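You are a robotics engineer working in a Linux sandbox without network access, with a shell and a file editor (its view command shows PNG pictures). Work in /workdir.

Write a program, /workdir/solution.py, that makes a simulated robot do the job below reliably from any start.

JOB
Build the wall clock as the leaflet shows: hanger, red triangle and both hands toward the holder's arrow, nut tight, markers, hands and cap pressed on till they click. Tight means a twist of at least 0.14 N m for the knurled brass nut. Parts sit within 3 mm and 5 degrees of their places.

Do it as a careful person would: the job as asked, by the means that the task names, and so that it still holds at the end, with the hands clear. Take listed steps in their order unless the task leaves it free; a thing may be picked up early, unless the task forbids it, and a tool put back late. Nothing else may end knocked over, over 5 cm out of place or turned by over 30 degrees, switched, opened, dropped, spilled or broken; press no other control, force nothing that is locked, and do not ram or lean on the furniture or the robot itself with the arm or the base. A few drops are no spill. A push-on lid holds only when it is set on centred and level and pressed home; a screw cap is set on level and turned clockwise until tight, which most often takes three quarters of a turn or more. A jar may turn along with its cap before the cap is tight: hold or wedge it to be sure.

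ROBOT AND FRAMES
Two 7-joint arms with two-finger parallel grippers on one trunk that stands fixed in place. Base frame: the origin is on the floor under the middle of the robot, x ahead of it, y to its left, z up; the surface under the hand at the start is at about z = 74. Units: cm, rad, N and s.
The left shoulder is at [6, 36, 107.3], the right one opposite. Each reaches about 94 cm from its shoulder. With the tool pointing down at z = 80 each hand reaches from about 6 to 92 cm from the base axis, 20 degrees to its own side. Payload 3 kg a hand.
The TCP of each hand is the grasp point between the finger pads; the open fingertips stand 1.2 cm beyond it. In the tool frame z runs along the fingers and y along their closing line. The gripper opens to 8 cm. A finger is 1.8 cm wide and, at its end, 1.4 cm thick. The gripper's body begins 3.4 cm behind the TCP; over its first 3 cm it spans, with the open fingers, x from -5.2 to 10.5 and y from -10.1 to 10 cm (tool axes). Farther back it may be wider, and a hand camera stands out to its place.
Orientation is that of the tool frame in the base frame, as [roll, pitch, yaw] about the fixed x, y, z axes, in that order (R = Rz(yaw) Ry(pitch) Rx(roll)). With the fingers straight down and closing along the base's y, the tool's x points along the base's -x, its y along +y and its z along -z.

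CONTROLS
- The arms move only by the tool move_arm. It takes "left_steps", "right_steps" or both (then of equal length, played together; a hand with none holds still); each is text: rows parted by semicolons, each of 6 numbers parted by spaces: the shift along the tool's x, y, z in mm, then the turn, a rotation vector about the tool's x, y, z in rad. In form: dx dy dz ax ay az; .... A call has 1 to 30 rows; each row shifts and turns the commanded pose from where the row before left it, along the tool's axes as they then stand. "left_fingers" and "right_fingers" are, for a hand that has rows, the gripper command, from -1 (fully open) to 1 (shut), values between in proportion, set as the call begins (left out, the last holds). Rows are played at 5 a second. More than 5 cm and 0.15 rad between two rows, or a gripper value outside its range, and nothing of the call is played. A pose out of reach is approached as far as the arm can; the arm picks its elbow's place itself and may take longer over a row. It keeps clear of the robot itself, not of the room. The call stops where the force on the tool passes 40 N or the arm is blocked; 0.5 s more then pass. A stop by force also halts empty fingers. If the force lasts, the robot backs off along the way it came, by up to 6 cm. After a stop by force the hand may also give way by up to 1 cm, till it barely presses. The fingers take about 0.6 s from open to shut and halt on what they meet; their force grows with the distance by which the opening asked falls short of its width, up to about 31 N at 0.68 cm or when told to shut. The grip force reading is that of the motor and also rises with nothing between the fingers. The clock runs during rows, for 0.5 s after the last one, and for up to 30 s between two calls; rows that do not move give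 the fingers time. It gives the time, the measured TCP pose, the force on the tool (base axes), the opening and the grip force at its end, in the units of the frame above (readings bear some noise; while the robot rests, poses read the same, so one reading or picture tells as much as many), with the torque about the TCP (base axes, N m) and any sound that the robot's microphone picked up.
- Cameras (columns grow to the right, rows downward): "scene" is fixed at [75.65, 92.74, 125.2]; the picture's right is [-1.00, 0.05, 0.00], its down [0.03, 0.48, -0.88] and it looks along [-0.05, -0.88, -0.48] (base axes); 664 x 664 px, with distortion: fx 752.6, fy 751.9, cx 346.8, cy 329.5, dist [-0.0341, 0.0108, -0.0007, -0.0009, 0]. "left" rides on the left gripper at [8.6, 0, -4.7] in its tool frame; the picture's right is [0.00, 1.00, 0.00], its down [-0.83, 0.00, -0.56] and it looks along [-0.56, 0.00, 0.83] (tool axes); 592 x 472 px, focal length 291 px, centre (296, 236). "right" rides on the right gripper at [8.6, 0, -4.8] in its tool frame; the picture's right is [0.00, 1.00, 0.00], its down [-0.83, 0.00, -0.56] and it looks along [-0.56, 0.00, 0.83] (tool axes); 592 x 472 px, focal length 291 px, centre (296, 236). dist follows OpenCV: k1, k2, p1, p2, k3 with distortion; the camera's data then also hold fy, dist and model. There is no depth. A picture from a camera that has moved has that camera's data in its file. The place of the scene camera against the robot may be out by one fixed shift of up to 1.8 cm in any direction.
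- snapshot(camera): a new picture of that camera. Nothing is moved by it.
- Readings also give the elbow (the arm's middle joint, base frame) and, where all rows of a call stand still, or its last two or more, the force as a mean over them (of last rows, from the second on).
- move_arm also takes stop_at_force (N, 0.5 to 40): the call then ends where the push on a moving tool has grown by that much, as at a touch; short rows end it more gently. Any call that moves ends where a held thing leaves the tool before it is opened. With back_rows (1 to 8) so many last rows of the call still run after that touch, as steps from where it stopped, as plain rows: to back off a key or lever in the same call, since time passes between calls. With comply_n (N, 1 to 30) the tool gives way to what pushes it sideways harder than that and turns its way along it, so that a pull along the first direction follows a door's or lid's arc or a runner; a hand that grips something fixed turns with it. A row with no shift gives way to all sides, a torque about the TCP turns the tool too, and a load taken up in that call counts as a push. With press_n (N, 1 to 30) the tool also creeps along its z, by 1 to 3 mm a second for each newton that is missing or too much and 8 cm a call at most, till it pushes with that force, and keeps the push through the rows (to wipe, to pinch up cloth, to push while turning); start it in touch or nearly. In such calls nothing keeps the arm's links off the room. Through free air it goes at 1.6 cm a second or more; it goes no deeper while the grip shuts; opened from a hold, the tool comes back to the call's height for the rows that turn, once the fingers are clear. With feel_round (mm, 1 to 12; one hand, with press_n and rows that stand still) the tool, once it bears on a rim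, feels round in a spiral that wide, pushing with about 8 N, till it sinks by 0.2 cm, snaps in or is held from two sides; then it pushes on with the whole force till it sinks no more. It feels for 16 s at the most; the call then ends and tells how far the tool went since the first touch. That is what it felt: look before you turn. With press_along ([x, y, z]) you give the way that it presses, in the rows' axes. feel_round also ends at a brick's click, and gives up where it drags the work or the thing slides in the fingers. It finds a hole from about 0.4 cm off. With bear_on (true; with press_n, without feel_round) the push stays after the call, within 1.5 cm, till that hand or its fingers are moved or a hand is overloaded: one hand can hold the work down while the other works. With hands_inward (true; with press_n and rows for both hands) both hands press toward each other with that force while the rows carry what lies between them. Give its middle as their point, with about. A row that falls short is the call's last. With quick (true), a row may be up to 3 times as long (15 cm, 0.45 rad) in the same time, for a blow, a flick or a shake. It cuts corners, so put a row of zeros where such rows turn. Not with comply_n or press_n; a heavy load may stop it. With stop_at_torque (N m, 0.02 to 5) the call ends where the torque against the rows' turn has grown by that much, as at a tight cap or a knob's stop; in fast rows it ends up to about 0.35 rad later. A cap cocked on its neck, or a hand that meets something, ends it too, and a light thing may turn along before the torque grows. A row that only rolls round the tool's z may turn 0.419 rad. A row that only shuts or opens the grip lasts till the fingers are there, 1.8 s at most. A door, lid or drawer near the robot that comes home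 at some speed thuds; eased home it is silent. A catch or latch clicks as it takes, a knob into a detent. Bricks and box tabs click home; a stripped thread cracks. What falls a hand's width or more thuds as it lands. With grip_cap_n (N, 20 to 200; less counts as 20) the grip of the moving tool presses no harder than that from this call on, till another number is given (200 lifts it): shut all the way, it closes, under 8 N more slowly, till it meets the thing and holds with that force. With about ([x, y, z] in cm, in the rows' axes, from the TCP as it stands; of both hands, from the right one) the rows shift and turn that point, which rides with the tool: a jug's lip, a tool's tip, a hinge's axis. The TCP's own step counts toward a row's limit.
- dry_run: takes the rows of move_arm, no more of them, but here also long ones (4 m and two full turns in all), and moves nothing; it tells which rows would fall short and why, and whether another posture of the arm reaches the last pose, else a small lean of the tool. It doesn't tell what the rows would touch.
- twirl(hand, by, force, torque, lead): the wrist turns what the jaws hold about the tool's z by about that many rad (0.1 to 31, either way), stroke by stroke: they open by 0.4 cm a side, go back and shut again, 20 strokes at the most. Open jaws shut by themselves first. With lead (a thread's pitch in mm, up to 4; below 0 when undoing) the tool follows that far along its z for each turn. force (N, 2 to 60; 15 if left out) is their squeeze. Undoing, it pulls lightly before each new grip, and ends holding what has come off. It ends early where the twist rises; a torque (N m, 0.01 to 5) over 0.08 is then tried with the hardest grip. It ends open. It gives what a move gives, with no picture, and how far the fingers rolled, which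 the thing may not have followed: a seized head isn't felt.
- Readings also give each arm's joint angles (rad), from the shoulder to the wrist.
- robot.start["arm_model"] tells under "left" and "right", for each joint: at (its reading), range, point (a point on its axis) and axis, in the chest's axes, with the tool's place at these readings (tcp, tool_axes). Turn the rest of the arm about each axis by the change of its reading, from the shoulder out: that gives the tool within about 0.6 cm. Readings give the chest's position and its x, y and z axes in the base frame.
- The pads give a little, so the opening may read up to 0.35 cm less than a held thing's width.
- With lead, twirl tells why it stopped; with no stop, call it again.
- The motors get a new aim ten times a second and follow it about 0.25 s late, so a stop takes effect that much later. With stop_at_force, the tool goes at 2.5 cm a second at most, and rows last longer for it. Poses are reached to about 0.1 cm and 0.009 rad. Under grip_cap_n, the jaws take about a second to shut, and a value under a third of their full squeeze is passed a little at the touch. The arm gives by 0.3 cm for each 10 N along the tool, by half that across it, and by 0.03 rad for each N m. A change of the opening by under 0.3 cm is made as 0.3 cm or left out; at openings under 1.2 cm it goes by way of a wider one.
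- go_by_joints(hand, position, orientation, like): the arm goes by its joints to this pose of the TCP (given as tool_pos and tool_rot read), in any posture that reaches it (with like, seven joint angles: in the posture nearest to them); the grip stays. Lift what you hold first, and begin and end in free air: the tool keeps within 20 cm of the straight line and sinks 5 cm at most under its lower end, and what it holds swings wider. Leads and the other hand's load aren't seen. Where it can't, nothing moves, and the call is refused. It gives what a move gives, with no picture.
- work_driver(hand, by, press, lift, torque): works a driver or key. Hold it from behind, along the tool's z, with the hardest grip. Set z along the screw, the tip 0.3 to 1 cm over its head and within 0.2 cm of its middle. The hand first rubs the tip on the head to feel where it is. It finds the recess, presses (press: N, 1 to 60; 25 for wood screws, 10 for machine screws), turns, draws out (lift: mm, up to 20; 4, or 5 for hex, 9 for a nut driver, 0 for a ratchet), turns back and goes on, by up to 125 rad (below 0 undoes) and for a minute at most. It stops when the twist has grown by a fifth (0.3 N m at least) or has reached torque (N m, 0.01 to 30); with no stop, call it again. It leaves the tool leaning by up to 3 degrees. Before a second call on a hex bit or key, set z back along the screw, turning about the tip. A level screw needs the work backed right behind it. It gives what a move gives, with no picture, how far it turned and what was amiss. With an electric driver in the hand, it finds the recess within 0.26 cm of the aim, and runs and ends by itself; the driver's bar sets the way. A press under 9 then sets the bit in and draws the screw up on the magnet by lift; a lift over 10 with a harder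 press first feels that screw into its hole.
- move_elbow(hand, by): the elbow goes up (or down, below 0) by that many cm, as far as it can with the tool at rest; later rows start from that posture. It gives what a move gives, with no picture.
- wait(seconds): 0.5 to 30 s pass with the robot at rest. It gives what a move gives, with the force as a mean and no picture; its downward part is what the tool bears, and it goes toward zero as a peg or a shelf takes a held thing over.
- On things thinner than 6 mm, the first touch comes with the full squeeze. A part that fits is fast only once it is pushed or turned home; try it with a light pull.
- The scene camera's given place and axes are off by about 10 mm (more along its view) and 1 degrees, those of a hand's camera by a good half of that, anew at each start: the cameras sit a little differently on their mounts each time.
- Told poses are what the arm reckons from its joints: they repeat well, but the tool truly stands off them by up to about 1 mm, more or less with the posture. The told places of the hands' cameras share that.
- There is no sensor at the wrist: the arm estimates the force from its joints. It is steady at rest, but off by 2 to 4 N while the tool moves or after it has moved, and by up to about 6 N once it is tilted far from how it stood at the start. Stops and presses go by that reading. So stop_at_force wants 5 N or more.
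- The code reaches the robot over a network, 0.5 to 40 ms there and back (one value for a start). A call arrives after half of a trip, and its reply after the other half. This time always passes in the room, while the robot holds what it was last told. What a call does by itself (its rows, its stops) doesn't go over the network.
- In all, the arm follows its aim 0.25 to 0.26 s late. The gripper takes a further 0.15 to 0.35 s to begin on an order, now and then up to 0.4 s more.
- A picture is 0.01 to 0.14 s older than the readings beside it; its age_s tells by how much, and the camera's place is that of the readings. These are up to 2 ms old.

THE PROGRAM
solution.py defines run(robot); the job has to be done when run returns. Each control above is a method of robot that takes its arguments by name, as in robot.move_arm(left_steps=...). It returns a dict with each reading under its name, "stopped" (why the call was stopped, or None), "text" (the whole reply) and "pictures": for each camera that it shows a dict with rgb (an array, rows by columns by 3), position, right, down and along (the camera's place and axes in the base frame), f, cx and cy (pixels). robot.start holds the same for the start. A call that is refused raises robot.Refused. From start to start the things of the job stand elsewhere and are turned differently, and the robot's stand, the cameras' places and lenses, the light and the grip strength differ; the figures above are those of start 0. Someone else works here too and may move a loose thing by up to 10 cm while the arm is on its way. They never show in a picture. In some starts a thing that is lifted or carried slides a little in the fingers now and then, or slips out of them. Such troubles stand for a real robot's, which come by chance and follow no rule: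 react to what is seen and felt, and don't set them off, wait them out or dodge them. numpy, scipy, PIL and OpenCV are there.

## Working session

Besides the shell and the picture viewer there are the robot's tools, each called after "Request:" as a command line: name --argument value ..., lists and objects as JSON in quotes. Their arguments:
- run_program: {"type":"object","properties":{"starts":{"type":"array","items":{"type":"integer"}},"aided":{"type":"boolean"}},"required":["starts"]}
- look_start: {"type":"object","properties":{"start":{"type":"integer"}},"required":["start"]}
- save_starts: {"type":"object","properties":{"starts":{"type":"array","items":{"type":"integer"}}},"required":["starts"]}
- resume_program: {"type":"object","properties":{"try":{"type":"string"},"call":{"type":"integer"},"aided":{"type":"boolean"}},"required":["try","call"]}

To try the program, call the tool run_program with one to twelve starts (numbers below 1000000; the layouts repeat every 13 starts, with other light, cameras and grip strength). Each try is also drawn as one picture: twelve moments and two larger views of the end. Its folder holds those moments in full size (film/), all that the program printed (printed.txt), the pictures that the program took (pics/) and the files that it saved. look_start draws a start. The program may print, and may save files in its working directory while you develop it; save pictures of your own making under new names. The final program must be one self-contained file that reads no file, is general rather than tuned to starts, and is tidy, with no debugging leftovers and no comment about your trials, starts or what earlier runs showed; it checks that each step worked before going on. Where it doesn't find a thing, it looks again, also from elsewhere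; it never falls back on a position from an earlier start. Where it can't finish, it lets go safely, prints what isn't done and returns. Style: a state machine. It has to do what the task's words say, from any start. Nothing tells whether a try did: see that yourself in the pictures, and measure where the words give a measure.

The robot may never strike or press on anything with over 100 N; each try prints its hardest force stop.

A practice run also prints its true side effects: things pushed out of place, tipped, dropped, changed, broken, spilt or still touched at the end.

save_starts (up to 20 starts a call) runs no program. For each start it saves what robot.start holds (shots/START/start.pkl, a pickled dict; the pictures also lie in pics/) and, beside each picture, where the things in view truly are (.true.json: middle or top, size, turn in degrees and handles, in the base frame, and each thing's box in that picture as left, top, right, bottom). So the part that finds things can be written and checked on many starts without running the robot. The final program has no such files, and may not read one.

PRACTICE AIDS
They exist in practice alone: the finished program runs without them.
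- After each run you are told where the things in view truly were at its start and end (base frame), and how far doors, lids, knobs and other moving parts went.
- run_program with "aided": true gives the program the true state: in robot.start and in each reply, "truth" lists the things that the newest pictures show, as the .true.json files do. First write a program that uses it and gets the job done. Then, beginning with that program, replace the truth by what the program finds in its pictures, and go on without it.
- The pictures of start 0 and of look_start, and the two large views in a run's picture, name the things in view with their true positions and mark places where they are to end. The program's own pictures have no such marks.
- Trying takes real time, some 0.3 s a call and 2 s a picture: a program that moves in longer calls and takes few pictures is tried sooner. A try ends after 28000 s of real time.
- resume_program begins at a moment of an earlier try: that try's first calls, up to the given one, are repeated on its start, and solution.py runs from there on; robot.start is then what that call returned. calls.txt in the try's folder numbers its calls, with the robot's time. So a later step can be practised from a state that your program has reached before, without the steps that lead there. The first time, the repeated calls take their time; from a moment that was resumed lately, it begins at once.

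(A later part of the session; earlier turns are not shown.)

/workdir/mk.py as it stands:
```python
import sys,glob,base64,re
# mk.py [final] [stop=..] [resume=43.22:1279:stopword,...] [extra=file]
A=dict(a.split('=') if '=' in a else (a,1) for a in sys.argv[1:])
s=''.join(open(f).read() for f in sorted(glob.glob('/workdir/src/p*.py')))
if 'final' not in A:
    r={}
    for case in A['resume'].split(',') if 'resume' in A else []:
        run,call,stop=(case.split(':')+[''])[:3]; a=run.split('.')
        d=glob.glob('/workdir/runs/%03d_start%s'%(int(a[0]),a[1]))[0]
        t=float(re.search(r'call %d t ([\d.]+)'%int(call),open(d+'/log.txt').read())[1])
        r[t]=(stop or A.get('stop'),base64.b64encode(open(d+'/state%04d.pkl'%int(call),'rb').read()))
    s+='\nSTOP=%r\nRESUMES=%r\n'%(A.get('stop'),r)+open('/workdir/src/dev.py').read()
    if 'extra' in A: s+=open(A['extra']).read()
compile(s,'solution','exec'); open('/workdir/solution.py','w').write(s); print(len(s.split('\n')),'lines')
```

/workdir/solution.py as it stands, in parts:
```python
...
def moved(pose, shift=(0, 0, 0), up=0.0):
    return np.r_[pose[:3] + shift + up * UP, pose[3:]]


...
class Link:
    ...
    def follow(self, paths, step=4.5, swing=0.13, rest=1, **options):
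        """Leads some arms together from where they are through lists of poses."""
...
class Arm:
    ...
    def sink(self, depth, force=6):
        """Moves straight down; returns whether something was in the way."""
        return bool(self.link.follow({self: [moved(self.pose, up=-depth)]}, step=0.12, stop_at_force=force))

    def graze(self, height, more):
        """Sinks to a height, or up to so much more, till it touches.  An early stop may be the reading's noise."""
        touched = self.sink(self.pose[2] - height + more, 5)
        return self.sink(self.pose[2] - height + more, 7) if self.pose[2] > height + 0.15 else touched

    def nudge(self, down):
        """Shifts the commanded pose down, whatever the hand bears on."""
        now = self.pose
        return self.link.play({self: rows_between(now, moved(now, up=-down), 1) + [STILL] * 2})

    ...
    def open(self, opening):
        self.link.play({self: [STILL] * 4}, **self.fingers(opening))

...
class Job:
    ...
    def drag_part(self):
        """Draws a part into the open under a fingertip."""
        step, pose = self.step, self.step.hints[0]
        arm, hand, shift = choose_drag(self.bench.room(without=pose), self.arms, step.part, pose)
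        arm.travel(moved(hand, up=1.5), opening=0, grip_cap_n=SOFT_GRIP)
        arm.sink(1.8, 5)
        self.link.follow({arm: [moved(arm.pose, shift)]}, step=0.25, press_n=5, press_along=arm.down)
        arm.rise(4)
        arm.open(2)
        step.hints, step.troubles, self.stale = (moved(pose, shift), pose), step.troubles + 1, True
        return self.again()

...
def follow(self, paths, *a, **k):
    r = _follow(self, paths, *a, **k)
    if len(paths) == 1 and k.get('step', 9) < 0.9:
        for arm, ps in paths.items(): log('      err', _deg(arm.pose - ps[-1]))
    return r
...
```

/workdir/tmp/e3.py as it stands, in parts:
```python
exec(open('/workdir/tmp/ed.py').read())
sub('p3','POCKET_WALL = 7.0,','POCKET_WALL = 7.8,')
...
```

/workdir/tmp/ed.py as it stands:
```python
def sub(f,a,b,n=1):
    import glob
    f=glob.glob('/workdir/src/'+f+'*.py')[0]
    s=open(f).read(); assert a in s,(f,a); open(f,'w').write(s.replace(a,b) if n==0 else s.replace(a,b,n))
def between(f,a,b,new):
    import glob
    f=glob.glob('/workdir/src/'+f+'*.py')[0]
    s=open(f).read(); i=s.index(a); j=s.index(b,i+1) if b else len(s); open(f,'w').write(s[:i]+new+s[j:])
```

Request:
resume_program --try "043_start25" --call 122 --aided true

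```text
start 25: the program ran to its end; ended at 335 s after 51 calls; force stops 0; side effects: none; picture: runs/047_start25/film.png
truly, at the start (base frame, cm): clock movement middle [82.8, 40.5, 77.4], turned -19.0 degrees; red rubber spacer middle [86.6, -8.5, 75.8], turned -92.0 degrees; blue resin dial middle [64.5, 40.4, 80.5], turned -70.0 degrees; steel washer middle [86.3, -14.5, 75.7], turned -92.0 degrees; knurled brass nut middle [86.1, -20.5, 75.2], turned -92.0 degrees; large gold marker middle [64.9, -9.6, 75.6], turned -97.0 degrees; large gold marker middle [64.5, -13.7, 75.6], turned -97.0 degrees; large gold marker middle [69.3, -10.1, 75.6], turned -97.0 degrees; large gold marker middle [68.8, -14.2, 75.6], turned -97.0 degrees; small white marker middle [64.0, -17.9, 75.6], turned -97.0 degrees; small white marker middle [63.5, -22.1, 75.6], turned -97.0 degrees; small white marker middle [63.0, -26.3, 75.6], turned -97.0 degrees; small white marker middle [62.6, -30.4, 75.6], turned -97.0 degrees; small white marker middle [68.4, -18.4, 75.6], turned -97.0 degrees; small white marker middle [67.9, -22.6, 75.6], turned -97.0 degrees; small white marker middle [67.4, -26.8, 75.6], turned -97.0 degrees
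truly, at the end (base frame, cm): clock movement middle [74.2, 14.9, 78.3], turned -90.0 degrees; red rubber spacer middle [72.9, 14.9, 77.1], turned -14.0 degrees; blue resin dial middle [64.5, 40.4, 80.5], turned -70.0 degrees; steel washer middle [86.3, -14.5, 75.7], turned -92.0 degrees; knurled brass nut middle [86.1, -20.5, 75.2], turned -92.0 degrees; large gold marker middle [64.9, -9.6, 75.6], turned -97.0 degrees; large gold marker middle [64.5, -13.7, 75.6], turned -97.0 degrees; large gold marker middle [69.3, -10.1, 75.6], turned -97.0 degrees; large gold marker middle [68.8, -14.2, 75.6], turned -97.0 degrees; small white marker middle [64.0, -17.9, 75.6], turned -97.0 degrees; small white marker middle [63.5, -22.1, 75.6], turned -97.0 degrees; small white marker middle [63.0, -26.3, 75.6], turned -97.0 degrees; small white marker middle [62.6, -30.4, 75.6], turned -97.0 degrees; small white marker middle [68.4, -18.4, 75.6], turned -97.0 degrees; small white marker middle [67.9, -22.6, 75.6], turned -97.0 degrees; small white marker middle [67.4, -26.8, 75.6], turned -97.0 degrees
not done: dial, washer, nut, running the nut down, aligning the dial, tightening the nut, gold marker, gold marker, gold marker, gold marker, pressing
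```

Request:
resume_program --try "043_start17" --call 868 --aided true

```text
start 17: the program ran to its end; ended at 1914 s after 160 calls; force stops 1, the hardest at 40 N; side effects: none; picture: runs/048_start17/film.png
truly, at the start (base frame, cm): clock movement middle [84.4, 42.8, 77.4], turned -38.0 degrees; red rubber spacer middle [80.0, -9.6, 75.8], turned -80.0 degrees; blue resin dial middle [64.9, 35.5, 80.5], turned -94.0 degrees; steel washer middle [81.1, -15.5, 75.7], turned -80.0 degrees; knurled brass nut middle [82.2, -21.4, 75.2], turned -80.0 degrees; large gold marker middle [59.4, -5.5, 75.6], turned -86.0 degrees; large gold marker middle [59.6, -9.7, 75.6], turned -86.0 degrees; large gold marker middle [63.8, -5.3, 75.6], turned -86.0 degrees; large gold marker middle [64.0, -9.5, 75.6], turned -86.0 degrees; small white marker middle [59.9, -13.9, 75.6], turned -86.0 degrees; small white marker middle [60.1, -18.1, 75.6], turned -86.0 degrees; small white marker middle [60.4, -22.3, 75.6], turned -86.0 degrees; small white marker middle [60.7, -26.5, 75.6], turned -86.0 degrees; small white marker middle [64.3, -13.7, 75.6], turned -86.0 degrees; small white marker middle [64.5, -17.8, 75.6], turned -86.0 degrees; small white marker middle [64.8, -22.0, 75.6], turned -86.0 degrees
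truly, at the end (base frame, cm): clock movement middle [74.2, 15.0, 78.3], turned -91.0 degrees; blue resin dial middle [73.0, 14.9, 77.8], turned -93.0 degrees; steel washer middle [73.0, 14.9, 78.4], turned -131.0 degrees; knurled brass nut middle [73.0, 15.0, 78.9], turned 6.0 degrees; large gold marker middle [72.6, 7.1, 78.5], turned -107.0 degrees; large gold marker middle [80.8, 14.6, 78.5], turned -60.0 degrees; large gold marker middle [65.2, 15.3, 78.5], turned 104.0 degrees; large gold marker middle [73.3, 22.7, 78.5], turned -56.0 degrees; small white marker middle [68.8, 8.4, 78.6], turned 77.0 degrees; small white marker middle [66.4, 19.1, 78.6], turned -20.0 degrees; small white marker middle [77.2, 21.5, 78.6], turned -57.0 degrees; small white marker middle [69.4, 21.9, 78.6], turned -47.0 degrees; small white marker middle [66.1, 11.3, 78.6], turned 84.0 degrees; small white marker middle [79.9, 18.5, 78.6], turned -58.0 degrees; small white marker middle [79.5, 10.7, 78.6], turned -64.0 degrees; small white marker middle [76.6, 8.0, 78.6], turned -57.0 degrees
not done: pressing the white markers, hour hand, minute hand, cap, last inspection
```

Request:
resume_program --try "043_start22" --call 1241 --aided true

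```text
start 22: the program ran to its end; ended at 2401 s after 81 calls; force stops 0; side effects: none; picture: runs/049_start22/film.png
truly, at the start (base frame, cm): clock movement middle [83.4, 43.1, 77.4], turned 16.0 degrees; red rubber spacer middle [81.8, -10.3, 75.8], turned -99.0 degrees; blue resin dial middle [59.2, 44.7, 80.5], turned -100.0 degrees; steel washer middle [80.8, -16.2, 75.7], turned -99.0 degrees; knurled brass nut middle [79.8, -22.2, 75.2], turned -99.0 degrees; large gold marker middle [57.7, -3.9, 75.6], turned -89.0 degrees; large gold marker middle [57.8, -8.1, 75.6], turned -89.0 degrees; large gold marker middle [62.1, -3.8, 75.6], turned -89.0 degrees; large gold marker middle [62.2, -8.0, 75.6], turned -89.0 degrees; small white marker middle [57.9, -12.3, 75.6], turned -89.0 degrees; small white marker middle [58.0, -16.5, 75.6], turned -89.0 degrees; small white marker middle [58.1, -20.7, 75.6], turned -89.0 degrees; small white marker middle [58.2, -24.9, 75.6], turned -89.0 degrees; small white marker middle [62.3, -12.2, 75.6], turned -89.0 degrees; small white marker middle [62.4, -16.4, 75.6], turned -89.0 degrees; small white marker middle [62.5, -20.6, 75.6], turned -89.0 degrees
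truly, at the end (base frame, cm): blue resin dial middle [73.0, 15.0, 77.8], turned -90.0 degrees; knurled brass nut middle [72.9, 15.1, 78.9], turned -103.0 degrees; large gold marker middle [65.2, 15.0, 78.5], turned -35.0 degrees; large gold marker middle [80.8, 15.1, 78.5], turned -59.0 degrees; large gold marker middle [73.0, 7.2, 78.5], turned -3.0 degrees; large gold marker middle [73.0, 22.8, 78.5], turned -54.0 degrees; small white marker middle [79.8, 18.9, 78.5], turned -175.0 degrees; small white marker middle [66.2, 18.9, 78.5], turned 83.0 degrees; small white marker middle [79.8, 11.1, 78.5], turned -64.0 degrees; small white marker middle [76.9, 8.3, 78.5], turned -72.0 degrees; small white marker middle [69.1, 8.3, 78.5], turned -152.0 degrees; small white marker middle [76.9, 21.8, 78.5], turned -56.0 degrees; small white marker middle [69.1, 21.8, 78.5], turned -62.0 degrees; small white marker middle [66.3, 11.1, 78.5], turned -66.0 degrees; short hour hand middle [74.8, 15.0, 79.8], turned -91.0 degrees; long minute hand middle [75.8, 15.1, 80.7], turned -90.0 degrees
the clock is built
```

```bash
cd /workdir; grep "STATE\|GRASP\|PRINT\|limit at" runs/048_start17/log.txt | cut -c1-150 | head -20; grep -B8 -A6 "limit at" runs/048_start17/log.txt | grep -v "^      err" | cut -c1-200;  grep "STATE\|GRASP\|PRINT\|limit at\|FIT inspect" runs/049_start22/log.txt | cut -c1-150
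```

```text
STATE find_part white marker call 868 t 1652.0
   GRASP right [  68.88  -33.01    1.45 -127.5    37.86    0.  ] lean after -0.91 w 1.3 2.6 [0. 0. 2.] cpu 0.8
STATE pick_part white marker call 876 t 1672.0
STATE carry_part white marker call 885 t 1687.0
STATE lay_down white marker call 885 t 1687.0
STATE find_part white marker call 890 t 1698.2
   GRASP right [  64.6   -40.57    1.45 -217.5   -29.84    0.  ] lean after 1.05 w 1.3 2.6 [0. 0. 2.] cpu 0.8
STATE pick_part white marker call 898 t 1712.9
STATE carry_part white marker call 906 t 1729.0
STATE fit_part white marker call 913 t 1741.1
STATE check_part white marker call 917 t 1747.3
STATE find_part white marker call 918 t 1747.3
   GRASP left [ 64.34 -17.96   3.11 -41.45  20.05  -0.  ] lean after 0.35 w 1.3 2.6 [0. 0. 2.] cpu 1.3
STATE pick_part white marker call 922 t 1756.1
STATE carry_part white marker call 929 t 1769.4
STATE fit_part white marker call 935 t 1778.2
STATE check_part white marker call 950 t 1795.2
STATE find_part white marker call 951 t 1795.2
   GRASP left [ 60.35 -22.56   3.11 -41.45  20.05  -0.  ] lean after 0.35 w 1.3 2.6 [0. 0. 2.] cpu 1.1
STATE pick_part white marker call 952 t 1795.2
STATE find_part minute hand call 1241 t 2244.4
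   GRASP left [ 77.35   4.97   5.29 127.5   -1.65   0.  ] lean after 1.16 w 0.1 1.4000000000000001 [0. 0. 2.] cpu 0.4
STATE pick_part minute hand call 1252 t 2270.8
STATE carry_part minute hand call 1259 t 2283.3
STATE lay_down minute hand call 1259 t 2283.3
STATE find_part minute hand call 1264 t 2294.8
   GRASP left [75.06 38.74  1.52 -8.64 20.05 -0.  ] lean after 0.35 w 1.4 2.7 [0. 0. 2.] cpu 0.9
STATE pick_part minute hand call 1271 t 2307.5
STATE carry_part minute hand call 1278 t 2321.8
STATE fit_part minute hand call 1284 t 2329.3
STATE check_part minute hand call 1295 t 2345.8
STATE find_part cap call 1296 t 2345.8
   GRASP right [ 79.02 -27.98   2.41   5.33  20.05  -0.  ] lean after 0.35 w 1.3 2.6 [0. 0. 2.] cpu 1.2
STATE pick_part cap call 1298 t 2351.5
STATE carry_part cap call 1305 t 2363.4
STATE fit_part cap call 1311 t 2372.8
STATE check_part cap call 1315 t 2382.6
STATE inspect last inspection call 1316 t 2382.6
   FIT inspect [325, 326] [73.03 15.18  6.32  0.29 -0.28  0.2 ] d [-0.04  0.05  0.02  0.29 -0.28  0.04] 0.64 T spacer [73.0, 15.1, 77.1] -76.0 0
PRINT the clock is built
```

```bash
cd /workdir && grep -n "STOP\|PRINT" runs/048_start17/log.txt | cut -c1-260 | head -20; sed -n '/call 935/,/call 950/p' runs/048_start17/log.txt | grep -v "^      err" | cut -c1-210; cat runs/048_start17/printed.txt; grep -n "40" runs/048_start17/calls.txt | grep -i "limit\|force" | head -5 | cut -c1-300
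```

```text
44:   #882 r 5 [ 68.8  -32.85   1.5 ] F [-2.8  0.4 -0.2] tz 0.13 op 2.63 0.0 stop_at_force=5 STOP stopped in row 5 (right hand): the force on the tool changed by as much as was asked; the commanded pose now lies on the row's lin
150:   #936 l 9 [80.   18.49  6.55] F [-0.6  0.3  2.7] tz -0.06 op 1.17 31.5 stop_at_force=6 STOP stopped in row 9 (left hand): the force on the tool changed by as much as was asked; the commanded pose now lies on the row's line
158:   #940 l 7 [80.03 18.46  6.6 ] F [-0.4 -0.1  2.5] tz -0.03 op 1.17 31.1 stop_at_force=6 STOP stopped in row 6 (left hand): the force on the tool changed by as much as was asked; the commanded pose now lies on the row's line
166:   #944 l 7 [80.16 18.55  6.67] F [-0.1 -1.5  2.3] tz -0.02 op 1.17 31.4 stop_at_force=6 STOP stopped in row 6 (left hand): the force on the tool changed by as much as was asked; the commanded pose now lies on the row's line
347:PRINT not done: pressing the white markers, hour hand, minute hand, cap, last inspection
STATE fit_part white marker call 935 t 1778.2
   #936 l 9 [80.   18.49  6.55] F [-0.6  0.3  2.7] tz -0.06 op 1.17 31.5 stop_at_force=6 STOP stopped in row 9 (left hand): the force on the tool changed by as much as was asked; the commanded pose now lies on 
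   #937 l 2 [80.04 18.48  6.96] F [-0.5 -0.4  1.6] tz -0.07 op 1.17 30.9
   LOOK v226 left [ 80.04  18.48   6.97 -13.52  19.71   0.44]
   MEAS [226] [ 79.96  18.51   5.32   0.71   0.13 -58.31] d [-0.    0.01  0.    0.    0.    0.  ] 0.81 T marker [80.0, 18.5, 79.5] -58.0 1
   FIT sight [226] [73.05 14.91  4.37 -0.13  0.01 -2.3 ] d [-0.02  0.    0.07 -0.13  0.01 -0.12] 0.87 T dial [73.0, 14.9, 77.8] -92.0 0
   #939 l 3 [80.03 18.48  6.87] F [-1.  -1.6  1.6] tz 0.01 op 1.17 31.0
   #940 l 7 [80.03 18.46  6.6 ] F [-0.4 -0.1  2.5] tz -0.03 op 1.17 31.1 stop_at_force=6 STOP stopped in row 6 (left hand): the force on the tool changed by as much as was asked; the commanded pose now lies on 
   #941 l 2 [80.04 18.44  6.98] F [-0.1 -0.2  3. ] tz -0.04 op 1.17 30.9
   LOOK v227 left [ 80.04  18.44   6.99 -13.41  20.23   0.09]
   MEAS [227] [ 79.97  18.49   5.34   0.27  -0.3  -58.31] d [-0.01  0.04  0.    0.    0.    0.  ] 0.74 T marker [80.0, 18.5, 79.5] -58.0 0
   FIT sight [227] [73.07 14.9   4.41 -0.12 -0.   -2.35] d [ 0.02 -0.01  0.11 -0.12 -0.   -0.05] 0.86 T dial [73.0, 14.9, 77.8] -92.0 0
   #943 l 3 [80.15 18.53  6.93] F [-0.5  0.5  2.9] tz -0.08 op 1.17 31.2
   #944 l 7 [80.16 18.55  6.67] F [-0.1 -1.5  2.3] tz -0.02 op 1.17 31.4 stop_at_force=6 STOP stopped in row 6 (left hand): the force on the tool changed by as much as was asked; the commanded pose now lies on 
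   #945 l 2 [80.18 18.54  7.1 ] F [-1.7 -1.7  2.2] tz 0.01 op 1.17 30.9
   LOOK v228 left [ 80.18  18.54   7.11 -13.18  20.    -0.38]
   MEAS [228] [ 80.12  18.54   5.46  -0.1    0.02 -58.24] d [ 0.02 -0.04  0.    0.    0.    0.  ] 0.74 T marker [80.1, 18.6, 79.6] -58.0 0
   FIT sight [228] [73.08 14.9   4.39 -0.09 -0.   -2.35] d [ 0.02 -0.    0.09 -0.09 -0.    0.01] 0.87 T dial [73.0, 14.9, 77.8] -92.0 0
   #947 l 3 [79.9  18.5   7.01] F [-0.1  1.5 -0.3] tz -0.05 op 1.17 30.9
   #948 l 8 [79.93 18.46  6.15] F [-0.3  1.   1. ] tz -0.02 op 1.17 30.7 stop_at_force=6
   #949 l 4 [79.93 18.45  6.15] F [-0.4  0.7  1. ] tz -0.03 op 2.16 0.1 left=0.45
   #950 l 4 [79.96 18.56  9.38] F [1.  0.2 2.1] tz -0.03 op 2.16 0.0
STATE check_part white marker call 950 t 1795.2
not done: pressing the white markers, hour hand, minute hand, cap, last inspection
```

```bash
cd /workdir && grep -h -B6 "limit at" runs/043_start17/log.txt | grep -v "^      err" | cut -c1-170 | head -20; python mk.py final
```

```text
STATE drag_part white marker call 709 t 1306.0
   #710 l 25 [58.9  66.03 23.82] F [ 0.  -0.6  2.4] tz -0.05 op 7.98 0.0
   #711 dry_run every row is in reach
   #712 r 21 [66.91 -6.64  4.29] F [-2.9  0.1  0.3] tz -0.04 op 0.0 0.0 right=1.0 grip_cap_n=20
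   #713 r 16 [66.88 -6.62  2.7 ] F [-1.1 -2.   2.6] tz -0.02 op 0.0 0.0 stop_at_force=5
   #714 r 29 [69.24 -5.22  1.43] F [-0.9 -1.3  0.2] tz 0.03 op 0.0 0.0 press_n=5 STOP stopped in row 13 (right hand): the force on the tool passed its limit at 40 N (the 
2205 lines
```

Request:
run_program --starts '[26]'

```text
start 26: the program ran to its end; ended at 1211 s after 752 calls; force stops 0; side effects: none; picture: runs/050_start26/film.png
truly, at the start (base frame, cm): clock movement middle [80.4, 40.3, 77.4], turned -22.0 degrees; red rubber spacer middle [83.4, -7.6, 75.8], turned -92.0 degrees; blue resin dial middle [63.3, 42.1, 80.5], turned -84.0 degrees; steel washer middle [83.3, -13.6, 75.7], turned -92.0 degrees; knurled brass nut middle [83.1, -19.6, 75.2], turned -92.0 degrees; large gold marker middle [64.7, -4.8, 75.6], turned -100.0 degrees; large gold marker middle [63.9, -9.0, 75.6], turned -100.0 degrees; large gold marker middle [69.0, -5.6, 75.6], turned -100.0 degrees; large gold marker middle [68.2, -9.8, 75.6], turned -100.0 degrees; small white marker middle [63.1, -13.1, 75.6], turned -100.0 degrees; small white marker middle [62.4, -17.2, 75.6], turned -100.0 degrees; small white marker middle [61.6, -21.4, 75.6], turned -100.0 degrees; small white marker middle [60.9, -25.5, 75.6], turned -100.0 degrees; small white marker middle [67.5, -13.9, 75.6], turned -100.0 degrees; small white marker middle [66.7, -18.0, 75.6], turned -100.0 degrees; small white marker middle [65.9, -22.2, 75.6], turned -100.0 degrees
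truly, at the end (base frame, cm): blue resin dial middle [73.1, 15.0, 77.8], turned -92.0 degrees; knurled brass nut middle [73.0, 15.0, 78.9], turned -111.0 degrees; large gold marker middle [80.9, 14.8, 78.5], turned -120.0 degrees; large gold marker middle [72.8, 7.2, 78.5], turned -86.0 degrees; large gold marker middle [73.3, 22.8, 78.5], turned -114.0 degrees; large gold marker middle [65.3, 15.3, 78.5], turned -77.0 degrees; small white marker middle [79.9, 18.8, 78.5], turned -72.0 degrees; small white marker middle [79.7, 11.0, 78.5], turned -78.0 degrees; small white marker middle [76.8, 8.2, 78.5], turned -87.0 degrees; small white marker middle [66.4, 19.1, 78.5], turned -62.0 degrees; small white marker middle [77.1, 21.7, 78.5], turned -71.0 degrees; small white marker middle [69.3, 21.9, 78.5], turned -76.0 degrees; small white marker middle [69.0, 8.4, 78.5], turned -83.0 degrees; small white marker middle [66.2, 11.3, 78.5], turned -66.0 degrees; short hour hand middle [74.9, 14.9, 79.8], turned -92.0 degrees; long minute hand middle [75.9, 15.0, 80.7], turned -91.0 degrees
the clock is built
```

```bash
cd /workdir && cp solution.py final_050.py && cat > tmp/e4.py <<'E'
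exec(open('/workdir/tmp/ed.py').read())
sub('p8','''        arm.sink(1.8, 5)
        self.link.follow({arm: [moved(arm.pose, shift)]}, step=0.25, press_n=5, press_along=arm.down)
''','''        arm.graze(hand[2], 0.5)
        arm.nudge(0.12)
        self.link.follow({arm: [moved(arm.pose, shift)]}, step=0.25, stop_at_force=15)
''')
E
python tmp/e4.py; python mk.py extra=tmp/drop.py
```

```text
2365 lines
```

Request:
run_program --starts '[27,28,29,31]' --aided true

```text
start 27: the program ran to its end; ended at 2510 s after 1360 calls; force stops 1, the hardest at 40 N; side effects: none; picture: runs/051_start27/film.png
truly, at the start (base frame, cm): clock movement middle [87.0, 35.8, 77.4], turned -45.0 degrees; red rubber spacer middle [85.9, -9.3, 75.8], turned -97.0 degrees; blue resin dial middle [64.6, 37.0, 80.5], turned -92.0 degrees; steel washer middle [85.1, -15.3, 75.7], turned -97.0 degrees; knurled brass nut middle [84.4, -21.2, 75.2], turned -97.0 degrees; large gold marker middle [64.7, -8.1, 75.6], turned -85.0 degrees; large gold marker middle [65.0, -12.3, 75.6], turned -85.0 degrees; large gold marker middle [69.1, -7.8, 75.6], turned -85.0 degrees; large gold marker middle [69.4, -12.0, 75.6], turned -85.0 degrees; small white marker middle [65.4, -16.5, 75.6], turned -85.0 degrees; small white marker middle [65.7, -20.7, 75.6], turned -85.0 degrees; small white marker middle [66.0, -24.9, 75.6], turned -85.0 degrees; small white marker middle [66.4, -29.1, 75.6], turned -85.0 degrees; small white marker middle [69.7, -16.1, 75.6], turned -85.0 degrees; small white marker middle [70.1, -20.3, 75.6], turned -85.0 degrees; small white marker middle [70.4, -24.5, 75.6], turned -85.0 degrees
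truly, at the end (base frame, cm): blue resin dial middle [73.0, 15.0, 77.8], turned -91.0 degrees; knurled brass nut middle [73.0, 15.1, 78.9], turned -169.0 degrees; large gold marker middle [72.9, 7.2, 78.5], turned 119.0 degrees; large gold marker middle [80.8, 14.9, 78.5], turned -60.0 degrees; large gold marker middle [65.2, 15.1, 78.5], turned 5.0 degrees; large gold marker middle [73.1, 22.8, 78.5], turned -55.0 degrees; small white marker middle [69.0, 8.3, 78.5], turned 69.0 degrees; small white marker middle [66.3, 19.0, 78.5], turned -35.0 degrees; small white marker middle [77.0, 21.7, 78.5], turned -55.0 degrees; small white marker middle [69.2, 21.8, 78.5], turned -46.0 degrees; small white marker middle [66.2, 11.2, 78.5], turned 43.0 degrees; small white marker middle [79.8, 18.8, 78.5], turned -57.0 degrees; small white marker middle [79.7, 11.0, 78.5], turned -58.0 degrees; small white marker middle [76.8, 8.2, 78.5], turned -58.0 degrees; short hour hand middle [74.9, 15.0, 79.8], turned -92.0 degrees; long minute hand middle [75.9, 15.1, 80.7], turned -90.0 degrees
movement: injected drop
red spacer: injected drop
washer: injected drop
washer: the washer is not in the fingers
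nut: injected drop
gold marker: injected drop
gold marker: injected drop
white marker: injected drop
white marker: the white marker has turned in the fingers
white marker: injected drop
white marker: the right arm fell short
white marker: the right arm fell short
white marker: the right arm fell short
white marker: injected drop
hour hand: injected drop
hour hand: the hour hand is not down on its seat
minute hand: injected drop
cap: injected drop
the clock is built

start 28: the program ran to its end; ended at 4012 s after 1879 calls; force stops 0; side effects: none; picture: runs/051_start28/film.png
truly, at the start (base frame, cm): clock movement middle [86.8, 37.9, 77.4], turned -18.0 degrees; red rubber spacer middle [84.8, -3.5, 75.8], turned -88.0 degrees; blue resin dial middle [66.9, 44.7, 80.5], turned -129.0 degrees; steel washer middle [85.0, -9.5, 75.7], turned -88.0 degrees; knurled brass nut middle [85.2, -15.5, 75.2], turned -88.0 degrees; large gold marker middle [60.4, -0.5, 75.6], turned -91.0 degrees; large gold marker middle [60.3, -4.7, 75.6], turned -91.0 degrees; large gold marker middle [64.8, -0.6, 75.6], turned -91.0 degrees; large gold marker middle [64.7, -4.8, 75.6], turned -91.0 degrees; small white marker middle [60.3, -8.9, 75.6], turned -91.0 degrees; small white marker middle [60.2, -13.1, 75.6], turned -91.0 degrees; small white marker middle [60.1, -17.3, 75.6], turned -91.0 degrees; small white marker middle [60.0, -21.5, 75.6], turned -91.0 degrees; small white marker middle [64.7, -9.0, 75.6], turned -91.0 degrees; small white marker middle [64.6, -13.2, 75.6], turned -91.0 degrees; small white marker middle [64.5, -17.4, 75.6], turned -91.0 degrees
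truly, at the end (base frame, cm): clock movement middle [74.3, 14.9, 78.3], turned -90.0 degrees; blue resin dial middle [73.0, 14.9, 77.8], turned -92.0 degrees; knurled brass nut middle [73.1, 15.0, 78.9], turned -36.0 degrees; large gold marker middle [72.8, 7.1, 78.5], turned 171.0 degrees; large gold marker middle [80.8, 14.7, 78.5], turned -75.0 degrees; large gold marker middle [65.2, 15.2, 78.5], turned -75.0 degrees; large gold marker middle [73.3, 22.7, 78.5], turned -70.0 degrees; small white marker middle [68.9, 8.3, 78.5], turned 114.0 degrees; small white marker middle [69.3, 21.8, 78.5], turned 155.0 degrees; small white marker middle [79.6, 10.8, 78.5], turned -64.0 degrees; small white marker middle [66.4, 19.1, 78.5], turned -63.0 degrees; small white marker middle [79.9, 18.6, 78.5], turned -73.0 degrees; small white marker middle [77.1, 21.6, 78.5], turned -57.0 degrees; small white marker middle [76.7, 8.1, 78.5], turned -72.0 degrees; small white marker middle [66.1, 11.3, 78.5], turned -66.0 degrees; short hour hand middle [77.0, 34.6, 74.5], turned 66.0 degrees
movement: injected drop
red spacer: injected drop
washer: injected drop
nut: injected drop
gold marker: injected drop
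gold marker: injected drop
white marker: injected drop
white marker: injected drop
white marker: injected drop
white marker: the white marker is no longer where it was
white marker: the white marker is no longer where it was
hour hand: injected drop
hour hand: the hour hand is not on its seat
hour hand: the left arm fell short
ft = choose_drag(self.bench.room(without=pose), self.arms, step.part, pose)
                       ~~~~~~~~~~~^^^^^^^^^^^^^^^^^^^^^^^^^^^^^^^^^^^^^^^^^^^^^^^^^^^^^^^^^^^
  File "solution.py", line 1503, in choose_drag
    ground = room.tops[(room.aside(np.array([top + shift]))[0] < -1) & ~walls].max()
    return umr_maximum(a, axis, None, out, keepdims, initial, where)
ValueError: zero-size array to reduction operation maximum which has no identity

start 29: the program ran to its end; ended at 1421 s after 781 calls; force stops 0; side effects: none; picture: runs/051_start29/film.png
truly, at the start (base frame, cm): clock movement middle [81.7, 41.7, 77.4], turned -7.0 degrees; red rubber spacer middle [84.6, -0.6, 75.8], turned -93.0 degrees; blue resin dial middle [61.0, 40.0, 80.5], turned -135.0 degrees; steel washer middle [84.2, -6.6, 75.7], turned -93.0 degrees; knurled brass nut middle [83.9, -12.6, 75.2], turned -93.0 degrees; large gold marker middle [65.1, -1.4, 75.6], turned -102.0 degrees; large gold marker middle [64.2, -5.5, 75.6], turned -102.0 degrees; large gold marker middle [69.4, -2.3, 75.6], turned -102.0 degrees; large gold marker middle [68.5, -6.4, 75.6], turned -102.0 degrees; small white marker middle [63.4, -9.6, 75.6], turned -102.0 degrees; small white marker middle [62.5, -13.7, 75.6], turned -102.0 degrees; small white marker middle [61.6, -17.8, 75.6], turned -102.0 degrees; small white marker middle [60.8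, -21.9, 75.6], turned -102.0 degrees; small white marker middle [67.7, -10.5, 75.6], turned -102.0 degrees; small white marker middle [66.8, -14.6, 75.6], turned -102.0 degrees; small white marker middle [65.9, -18.7, 75.6], turned -102.0 degrees
truly, at the end (base frame, cm): clock movement middle [74.2, 15.0, 78.3], turned -90.0 degrees; blue resin dial middle [72.9, 15.0, 77.8], turned -91.0 degrees; steel washer middle [78.5, 3.7, 74.6], turned 62.0 degrees; knurled brass nut middle [83.9, -12.5, 75.2], turned -93.0 degrees; large gold marker middle [65.1, -1.4, 75.6], turned -102.0 degrees; large gold marker middle [64.2, -5.5, 75.6], turned -102.0 degrees; large gold marker middle [69.4, -2.3, 75.6], turned -102.0 degrees; large gold marker middle [68.5, -6.4, 75.6], turned -102.0 degrees; small white marker middle [63.4, -9.6, 75.6], turned -102.0 degrees; small white marker middle [62.5, -13.7, 75.6], turned -102.0 degrees; small white marker middle [61.6, -17.8, 75.6], turned -102.0 degrees; small white marker middle [60.8, -21.9, 75.6], turned -102.0 degrees; small white marker middle [67.7, -10.5, 75.6], turned -102.0 degrees; small white marker middle [66.8, -14.6, 75.6], turned -102.0 degrees; small white marker middle [65.9, -18.7, 75.6], turned -102.0 degrees; small white marker middle [65.1, -22.9, 75.6], turned -102.0 degrees
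movement: injected drop
red spacer: injected drop
washer: injected drop
washer: the washer is nowhere in sight
washer: the washer is nowhere in sight
washer: the washer is nowhere in sight
washer: the washer is nowhere in sight
not done: washer, nut, running the nut down, aligning the dial, tightening the nut, gold marker, gold marker, gold marker, gold marker, pressing the g

start 31: the program ran to its end; ended at 3258 s after 1771 calls; force stops 0; side effects: none; picture: runs/051_start31/film.png
truly, at the start (base frame, cm): clock movement middle [86.9, 34.6, 77.4], turned -16.0 degrees; red rubber spacer middle [84.6, -5.6, 75.8], turned -91.0 degrees; blue resin dial middle [64.2, 39.2, 80.5], turned -129.0 degrees; steel washer middle [84.5, -11.6, 75.7], turned -91.0 degrees; knurled brass nut middle [84.5, -17.6, 75.2], turned -91.0 degrees; large gold marker middle [59.1, -1.3, 75.6], turned -87.0 degrees; large gold marker middle [59.3, -5.5, 75.6], turned -87.0 degrees; large gold marker middle [63.5, -1.1, 75.6], turned -87.0 degrees; large gold marker middle [63.7, -5.3, 75.6], turned -87.0 degrees; small white marker middle [59.5, -9.7, 75.6], turned -87.0 degrees; small white marker middle [59.8, -13.9, 75.6], turned -87.0 degrees; small white marker middle [60.0, -18.1, 75.6], turned -87.0 degrees; small white marker middle [60.2, -22.3, 75.6], turned -87.0 degrees; small white marker middle [63.9, -9.5, 75.6], turned -87.0 degrees; small white marker middle [64.1, -13.7, 75.6], turned -87.0 degrees; small white marker middle [64.4, -17.9, 75.6], turned -87.0 degrees
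truly, at the end (base frame, cm): blue resin dial middle [72.9, 15.0, 77.8], turned -91.0 degrees; knurled brass nut middle [72.9, 15.1, 78.9], turned -43.0 degrees; large gold marker middle [72.7, 7.3, 78.5], turned 167.0 degrees; large gold marker middle [80.7, 14.9, 78.5], turned -59.0 degrees; large gold marker middle [65.1, 15.2, 78.5], turned -37.0 degrees; large gold marker middle [73.0, 22.8, 78.5], turned -55.0 degrees; small white marker middle [68.8, 8.4, 78.5], turned -95.0 degrees; small white marker middle [66.2, 19.1, 78.5], turned 22.0 degrees; small white marker middle [76.9, 21.7, 78.5], turned -56.0 degrees; small white marker middle [69.1, 21.9, 78.5], turned -60.0 degrees; small white marker middle [66.0, 11.3, 78.5], turned -134.0 degrees; small white marker middle [79.7, 18.8, 78.5], turned -57.0 degrees; small white marker middle [79.5, 11.0, 78.5], turned -64.0 degrees; small white marker middle [76.6, 8.2, 78.5], turned -154.0 degrees; short hour hand middle [74.8, 15.0, 79.8], turned -93.0 degrees; long minute hand middle [75.7, 14.4, 80.7], turned -102.0 degrees
movement: injected drop
red spacer: injected drop
red spacer: the red spacer is not in the fingers
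washer: injected drop
nut: injected drop
gold marker: injected drop
gold marker: injected drop
gold marker: the gold marker is no longer where it was
gold marker: the gold marker is no longer where it was
white marker: injected drop
white marker: the left arm fell short
white marker: the white marker does not go on
white marker: the white marker does not go on
white marker: injected drop
white marker: injected drop
white marker: the right arm was stopped: stopped in row 17 (right hand): the held thing left the tool; the commanded pose is now the measured one
hour hand: injected drop
hour hand: the hour hand has turned in the fingers
minute hand: injected drop
minute hand: the right arm fell short
cap: injected drop
cap: the cap is not on its seat
cap: the cap is no longer where it was
not done: the minute hand toward the arrow: it has clicked on askew
```

```bash
cd /workdir; n=$(grep -n "INJECT minute" runs/051_start31/log.txt | cut -d: -f1); sed -n "$n,\$p" runs/051_start31/log.txt | sed '/STATE find_part cap/q' | grep -v "^      err\|dry_run\|LOOK\|SCAN" | tail -52 | cut -c1-165
```

```text
   FIT find_board [386] [ 81.83 -14.67   0.81   0.     0.    88.28] d [ 0.13 -0.03  0.01  0.    0.    1.28] 1.00 
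   FIT find_board [386] [ 61.68 -11.78   1.45   0.     0.   -87.19] d [-0.17 -0.14  0.05  0.    0.   -0.19] 1.00 
   #1577 go_by_joints (None, 'right', array([-0. ,  0.2, -0.1,  2.5, -0.3, -0.2, -2.9]))
   #1578 r 5 [ 61.55 -38.8   17.21] F [ 0.3 -0.8 -0.1] tz 0.19 op 7.97 0.2 right=-1.0
   #1580 r 6 [ 68.38 -41.73  15.62] F [ 0.2 -1.5  1.9] tz 0.08 op 7.97 0.1 right=-1.0
   #1582 r 23 [ 70.04 -45.63  15.49] F [3.8 0.8 0.5] tz -0.1 op 7.97 0.0 right=-1.0
   MEAS [388, 389] [ 72.98 -41.8    0.     0.     0.   140.94] d [0.04 0.02 0.   0.   0.   0.57] 0.85 
   FIT points_so [388, 389] [ 72.98 -41.8    0.     0.     0.   140.92] d [-0.   -0.    0.    0.    0.   -0.02] 0.62 
   MEAS [388, 389] [ 72.97 -41.81   0.8  113.59 139.56 -39.74] d [ 0.04  0.01  0.    0.    0.   -0.6 ] 0.81 
   FIT points_so [388, 389] [ 72.97 -41.82   0.8  113.59 139.56 -39.7 ] d [-0.   -0.    0.    0.    0.    0.05] 0.49 
   MEAS [388, 389] [ 72.96 -41.82   0.21   3.26  -2.27 140.78] d [ -0.3   -0.32  -0.49 -68.15  52.51  -1.72] 0.96 
   FIT points_so [388, 389] [ 72.96 -41.83   0.21   3.26  -2.27 140.73] d [-0.   -0.01  0.    0.    0.   -0.06] 1.00 
   GRASP right [  72.9   -41.91    1.73 -173.2    17.44   -3.15] lean after 0.35 w 1.4 2.7 [0. 0. 2.] cpu 0.9
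STATE pick_part minute hand call 1584 t 2909.7
   #1585 r 12 [ 72.93 -42.13   6.65] F [2.5 0.6 2.1] tz -0.13 op 2.74 0.1 right=0.32
   FIT pick_part [390] [ 72.97 -41.79   0.2    3.26  -2.27 140.75] d [ 0.01  0.03 -0.01  0.    0.   -0.03] 0.97 
   #1587 r 4 [ 72.8  -41.94   3.63] F [1.1 2.5 0.7] tz -0.06 op 2.74 0.1
   FIT pick_part [390, 391] [ 72.98 -41.78   0.18   3.26  -2.27 140.71] d [ 0.01  0.01 -0.02  0.    0.   -0.05] 0.93 
   #1589 r 6 [ 72.87 -42.04   1.73] F [1.7 2.6 0. ] tz -0.03 op 2.74 0.1 stop_at_force=12
   #1590 r 8 [ 72.87 -42.08   1.75] F [2.3 0.7 1.3] tz -0.05 op 1.29 30.0 grip_cap_n=200 right=1.0
   #1591 r 4 [ 72.88 -42.06   3.74] F [0.7 0.7 0.4] tz -0.11 op 1.29 30.5
STATE carry_part minute hand call 1591 t 2923.4
   #1593 r 30 [72.92  5.93 10.19] F [ 0.9 -0.8  1. ] tz -0.03 op 1.29 29.8
   #1594 r 8 [72.92 14.76 11.22] F [ 2.4 -1.1 -0.7] tz 0.01 op 1.28 30.4
   MEAS [392] [72.93 14.91  9.65  3.17 -1.37 -7.41] d [-0.02  0.02  0.    3.19 -1.34 -6.72] 0.91 T dial [72.9, 14.9, 77.8] -91.0 0
   FIT points_so [392] [72.93 14.91  9.65  3.17 -1.37 -7.47] d [ 0.    0.    0.    0.    0.   -0.06] 0.94 T dial [72.9, 14.9, 77.8] -91.0 0
   FIT sight [392] [72.79 14.94  4.42 -0.12  0.21 -1.23] d [-0.05  0.04  0.12 -0.12  0.21 -0.18] 0.87 T dial [72.9, 14.9, 77.8] -91.0 0
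   #1596 r 4 [72.81 14.87  9.76] F [ 1.8 -0.3  0.9] tz -0.02 op 1.28 30.0
   MEAS [393] [72.81 14.96  8.19  0.72  1.09 -0.76] d [ 0.05  0.02  0.    0.    0.   -0.07] 0.90 T dial [72.9, 14.9, 77.8] -91.0 0
   FIT points_so [393] [72.81 14.96  8.19  0.72  1.09 -0.81] d [ 0.    0.01  0.    0.    0.   -0.05] 0.91 T dial [72.9, 14.9, 77.8] -91.0 0
   FIT sight [393] [72.83 14.98  4.41 -0.14  0.19 -1.23] d [ 0.04  0.04  0.11 -0.14  0.19  0.  ] 0.90 T dial [72.9, 14.9, 77.8] -91.0 0
   #1598 r 3 [72.82 14.87  9.57] F [ 1.7 -1.1  0. ] tz 0.02 op 1.28 29.9
STATE fit_part minute hand call 1598 t 2935.4
   #1599 r 15 [72.9  14.94  8.1 ] F [ 3.6 -1.   3.3] tz 0.12 op 1.28 30.1 stop_at_force=6
   MEAS [394] [72.87 15.01  6.53  0.74  0.92 -1.67] d [-0.03 -0.02  0.    0.    0.   -0.88] 0.82 T nut [72.9, 14.9, 78.9] -43.0 0
   FIT points_so [394] [72.88 15.02  6.53  0.74  0.92 -1.73] d [ 0.01  0.01  0.    0.    0.   -0.06] 0.97 T nut [72.9, 14.9, 78.9] -43.0 0
   #1601 r 3 [72.95 14.96  8.08] F [ 1.8 -2.1  7. ] tz 0.14 op 1.28 29.7
   #1602 r 3 [72.95 14.97  8.07] F [ 1.8 -3.2  9.7] tz 0.14 op 1.28 30.4
   #1603 r 3 [72.95 14.97  8.07] F [ 2.7 -1.3 11.1] tz 0.13 op 1.28 30.1
   #1604 r 3 [72.96 14.99  8.08] F [ 1.3 -2.  13.8] tz 0.14 op 1.26 30.2
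   #1605 r 3 [73.   14.99  8.02] F [ 2.8 -1.3 13. ] tz 0.16 op 1.26 30.1
   #1606 r 3 [72.98 15.    7.89] F [-0.5 -2.9 15.6] tz 0.13 op 1.22 30.0 HEARD snap
   #1607 r 3 [72.98 15.    7.89] F [ 3.4 -0.1  8.2] tz 0.15 op 1.22 29.9
   #1608 r 3 [72.97 14.99  7.89] F [5.  1.6 4.2] tz 0.14 op 1.22 29.5
   #1609 r 3 [72.97 14.99  7.89] F [7.  3.1 1.3] tz 0.15 op 1.22 29.9
   #1610 r 4 [72.97 14.99  7.9 ] F [2.9 0.3 0.6] tz 0.12 op 2.31 0.1 right=0.43
   #1611 r 4 [72.86 14.96 11.62] F [ 2.9  1.3 -0.5] tz -0.05 op 2.31 0.1
STATE check_part minute hand call 1611 t 2952.9
   FIT sight [395] [72.77 14.98  4.43 -0.13  0.17 -1.2 ] d [-0.06 -0.    0.13 -0.13  0.17  0.03] 0.89 T dial [72.8, 14.9, 77.8] -91.0 0
   FIT find_on_seat [395] [ 72.83  14.99   6.39   0.51   1.55 -13.6 ] d [-0.    0.02  0.01  0.51  1.55 -1.5 ] 0.88 T dial [72.8, 14.9, 77.8] -91.0 0
   FIT points_so [395] [ 72.83  14.99   6.39   0.51   1.55 -13.57] d [-0.   -0.    0.    0.    0.    0.03] 1.00 T dial [72.8, 14.9, 77.8] -91.0 0
STATE find_part cap call 1612 t 2952.9
```

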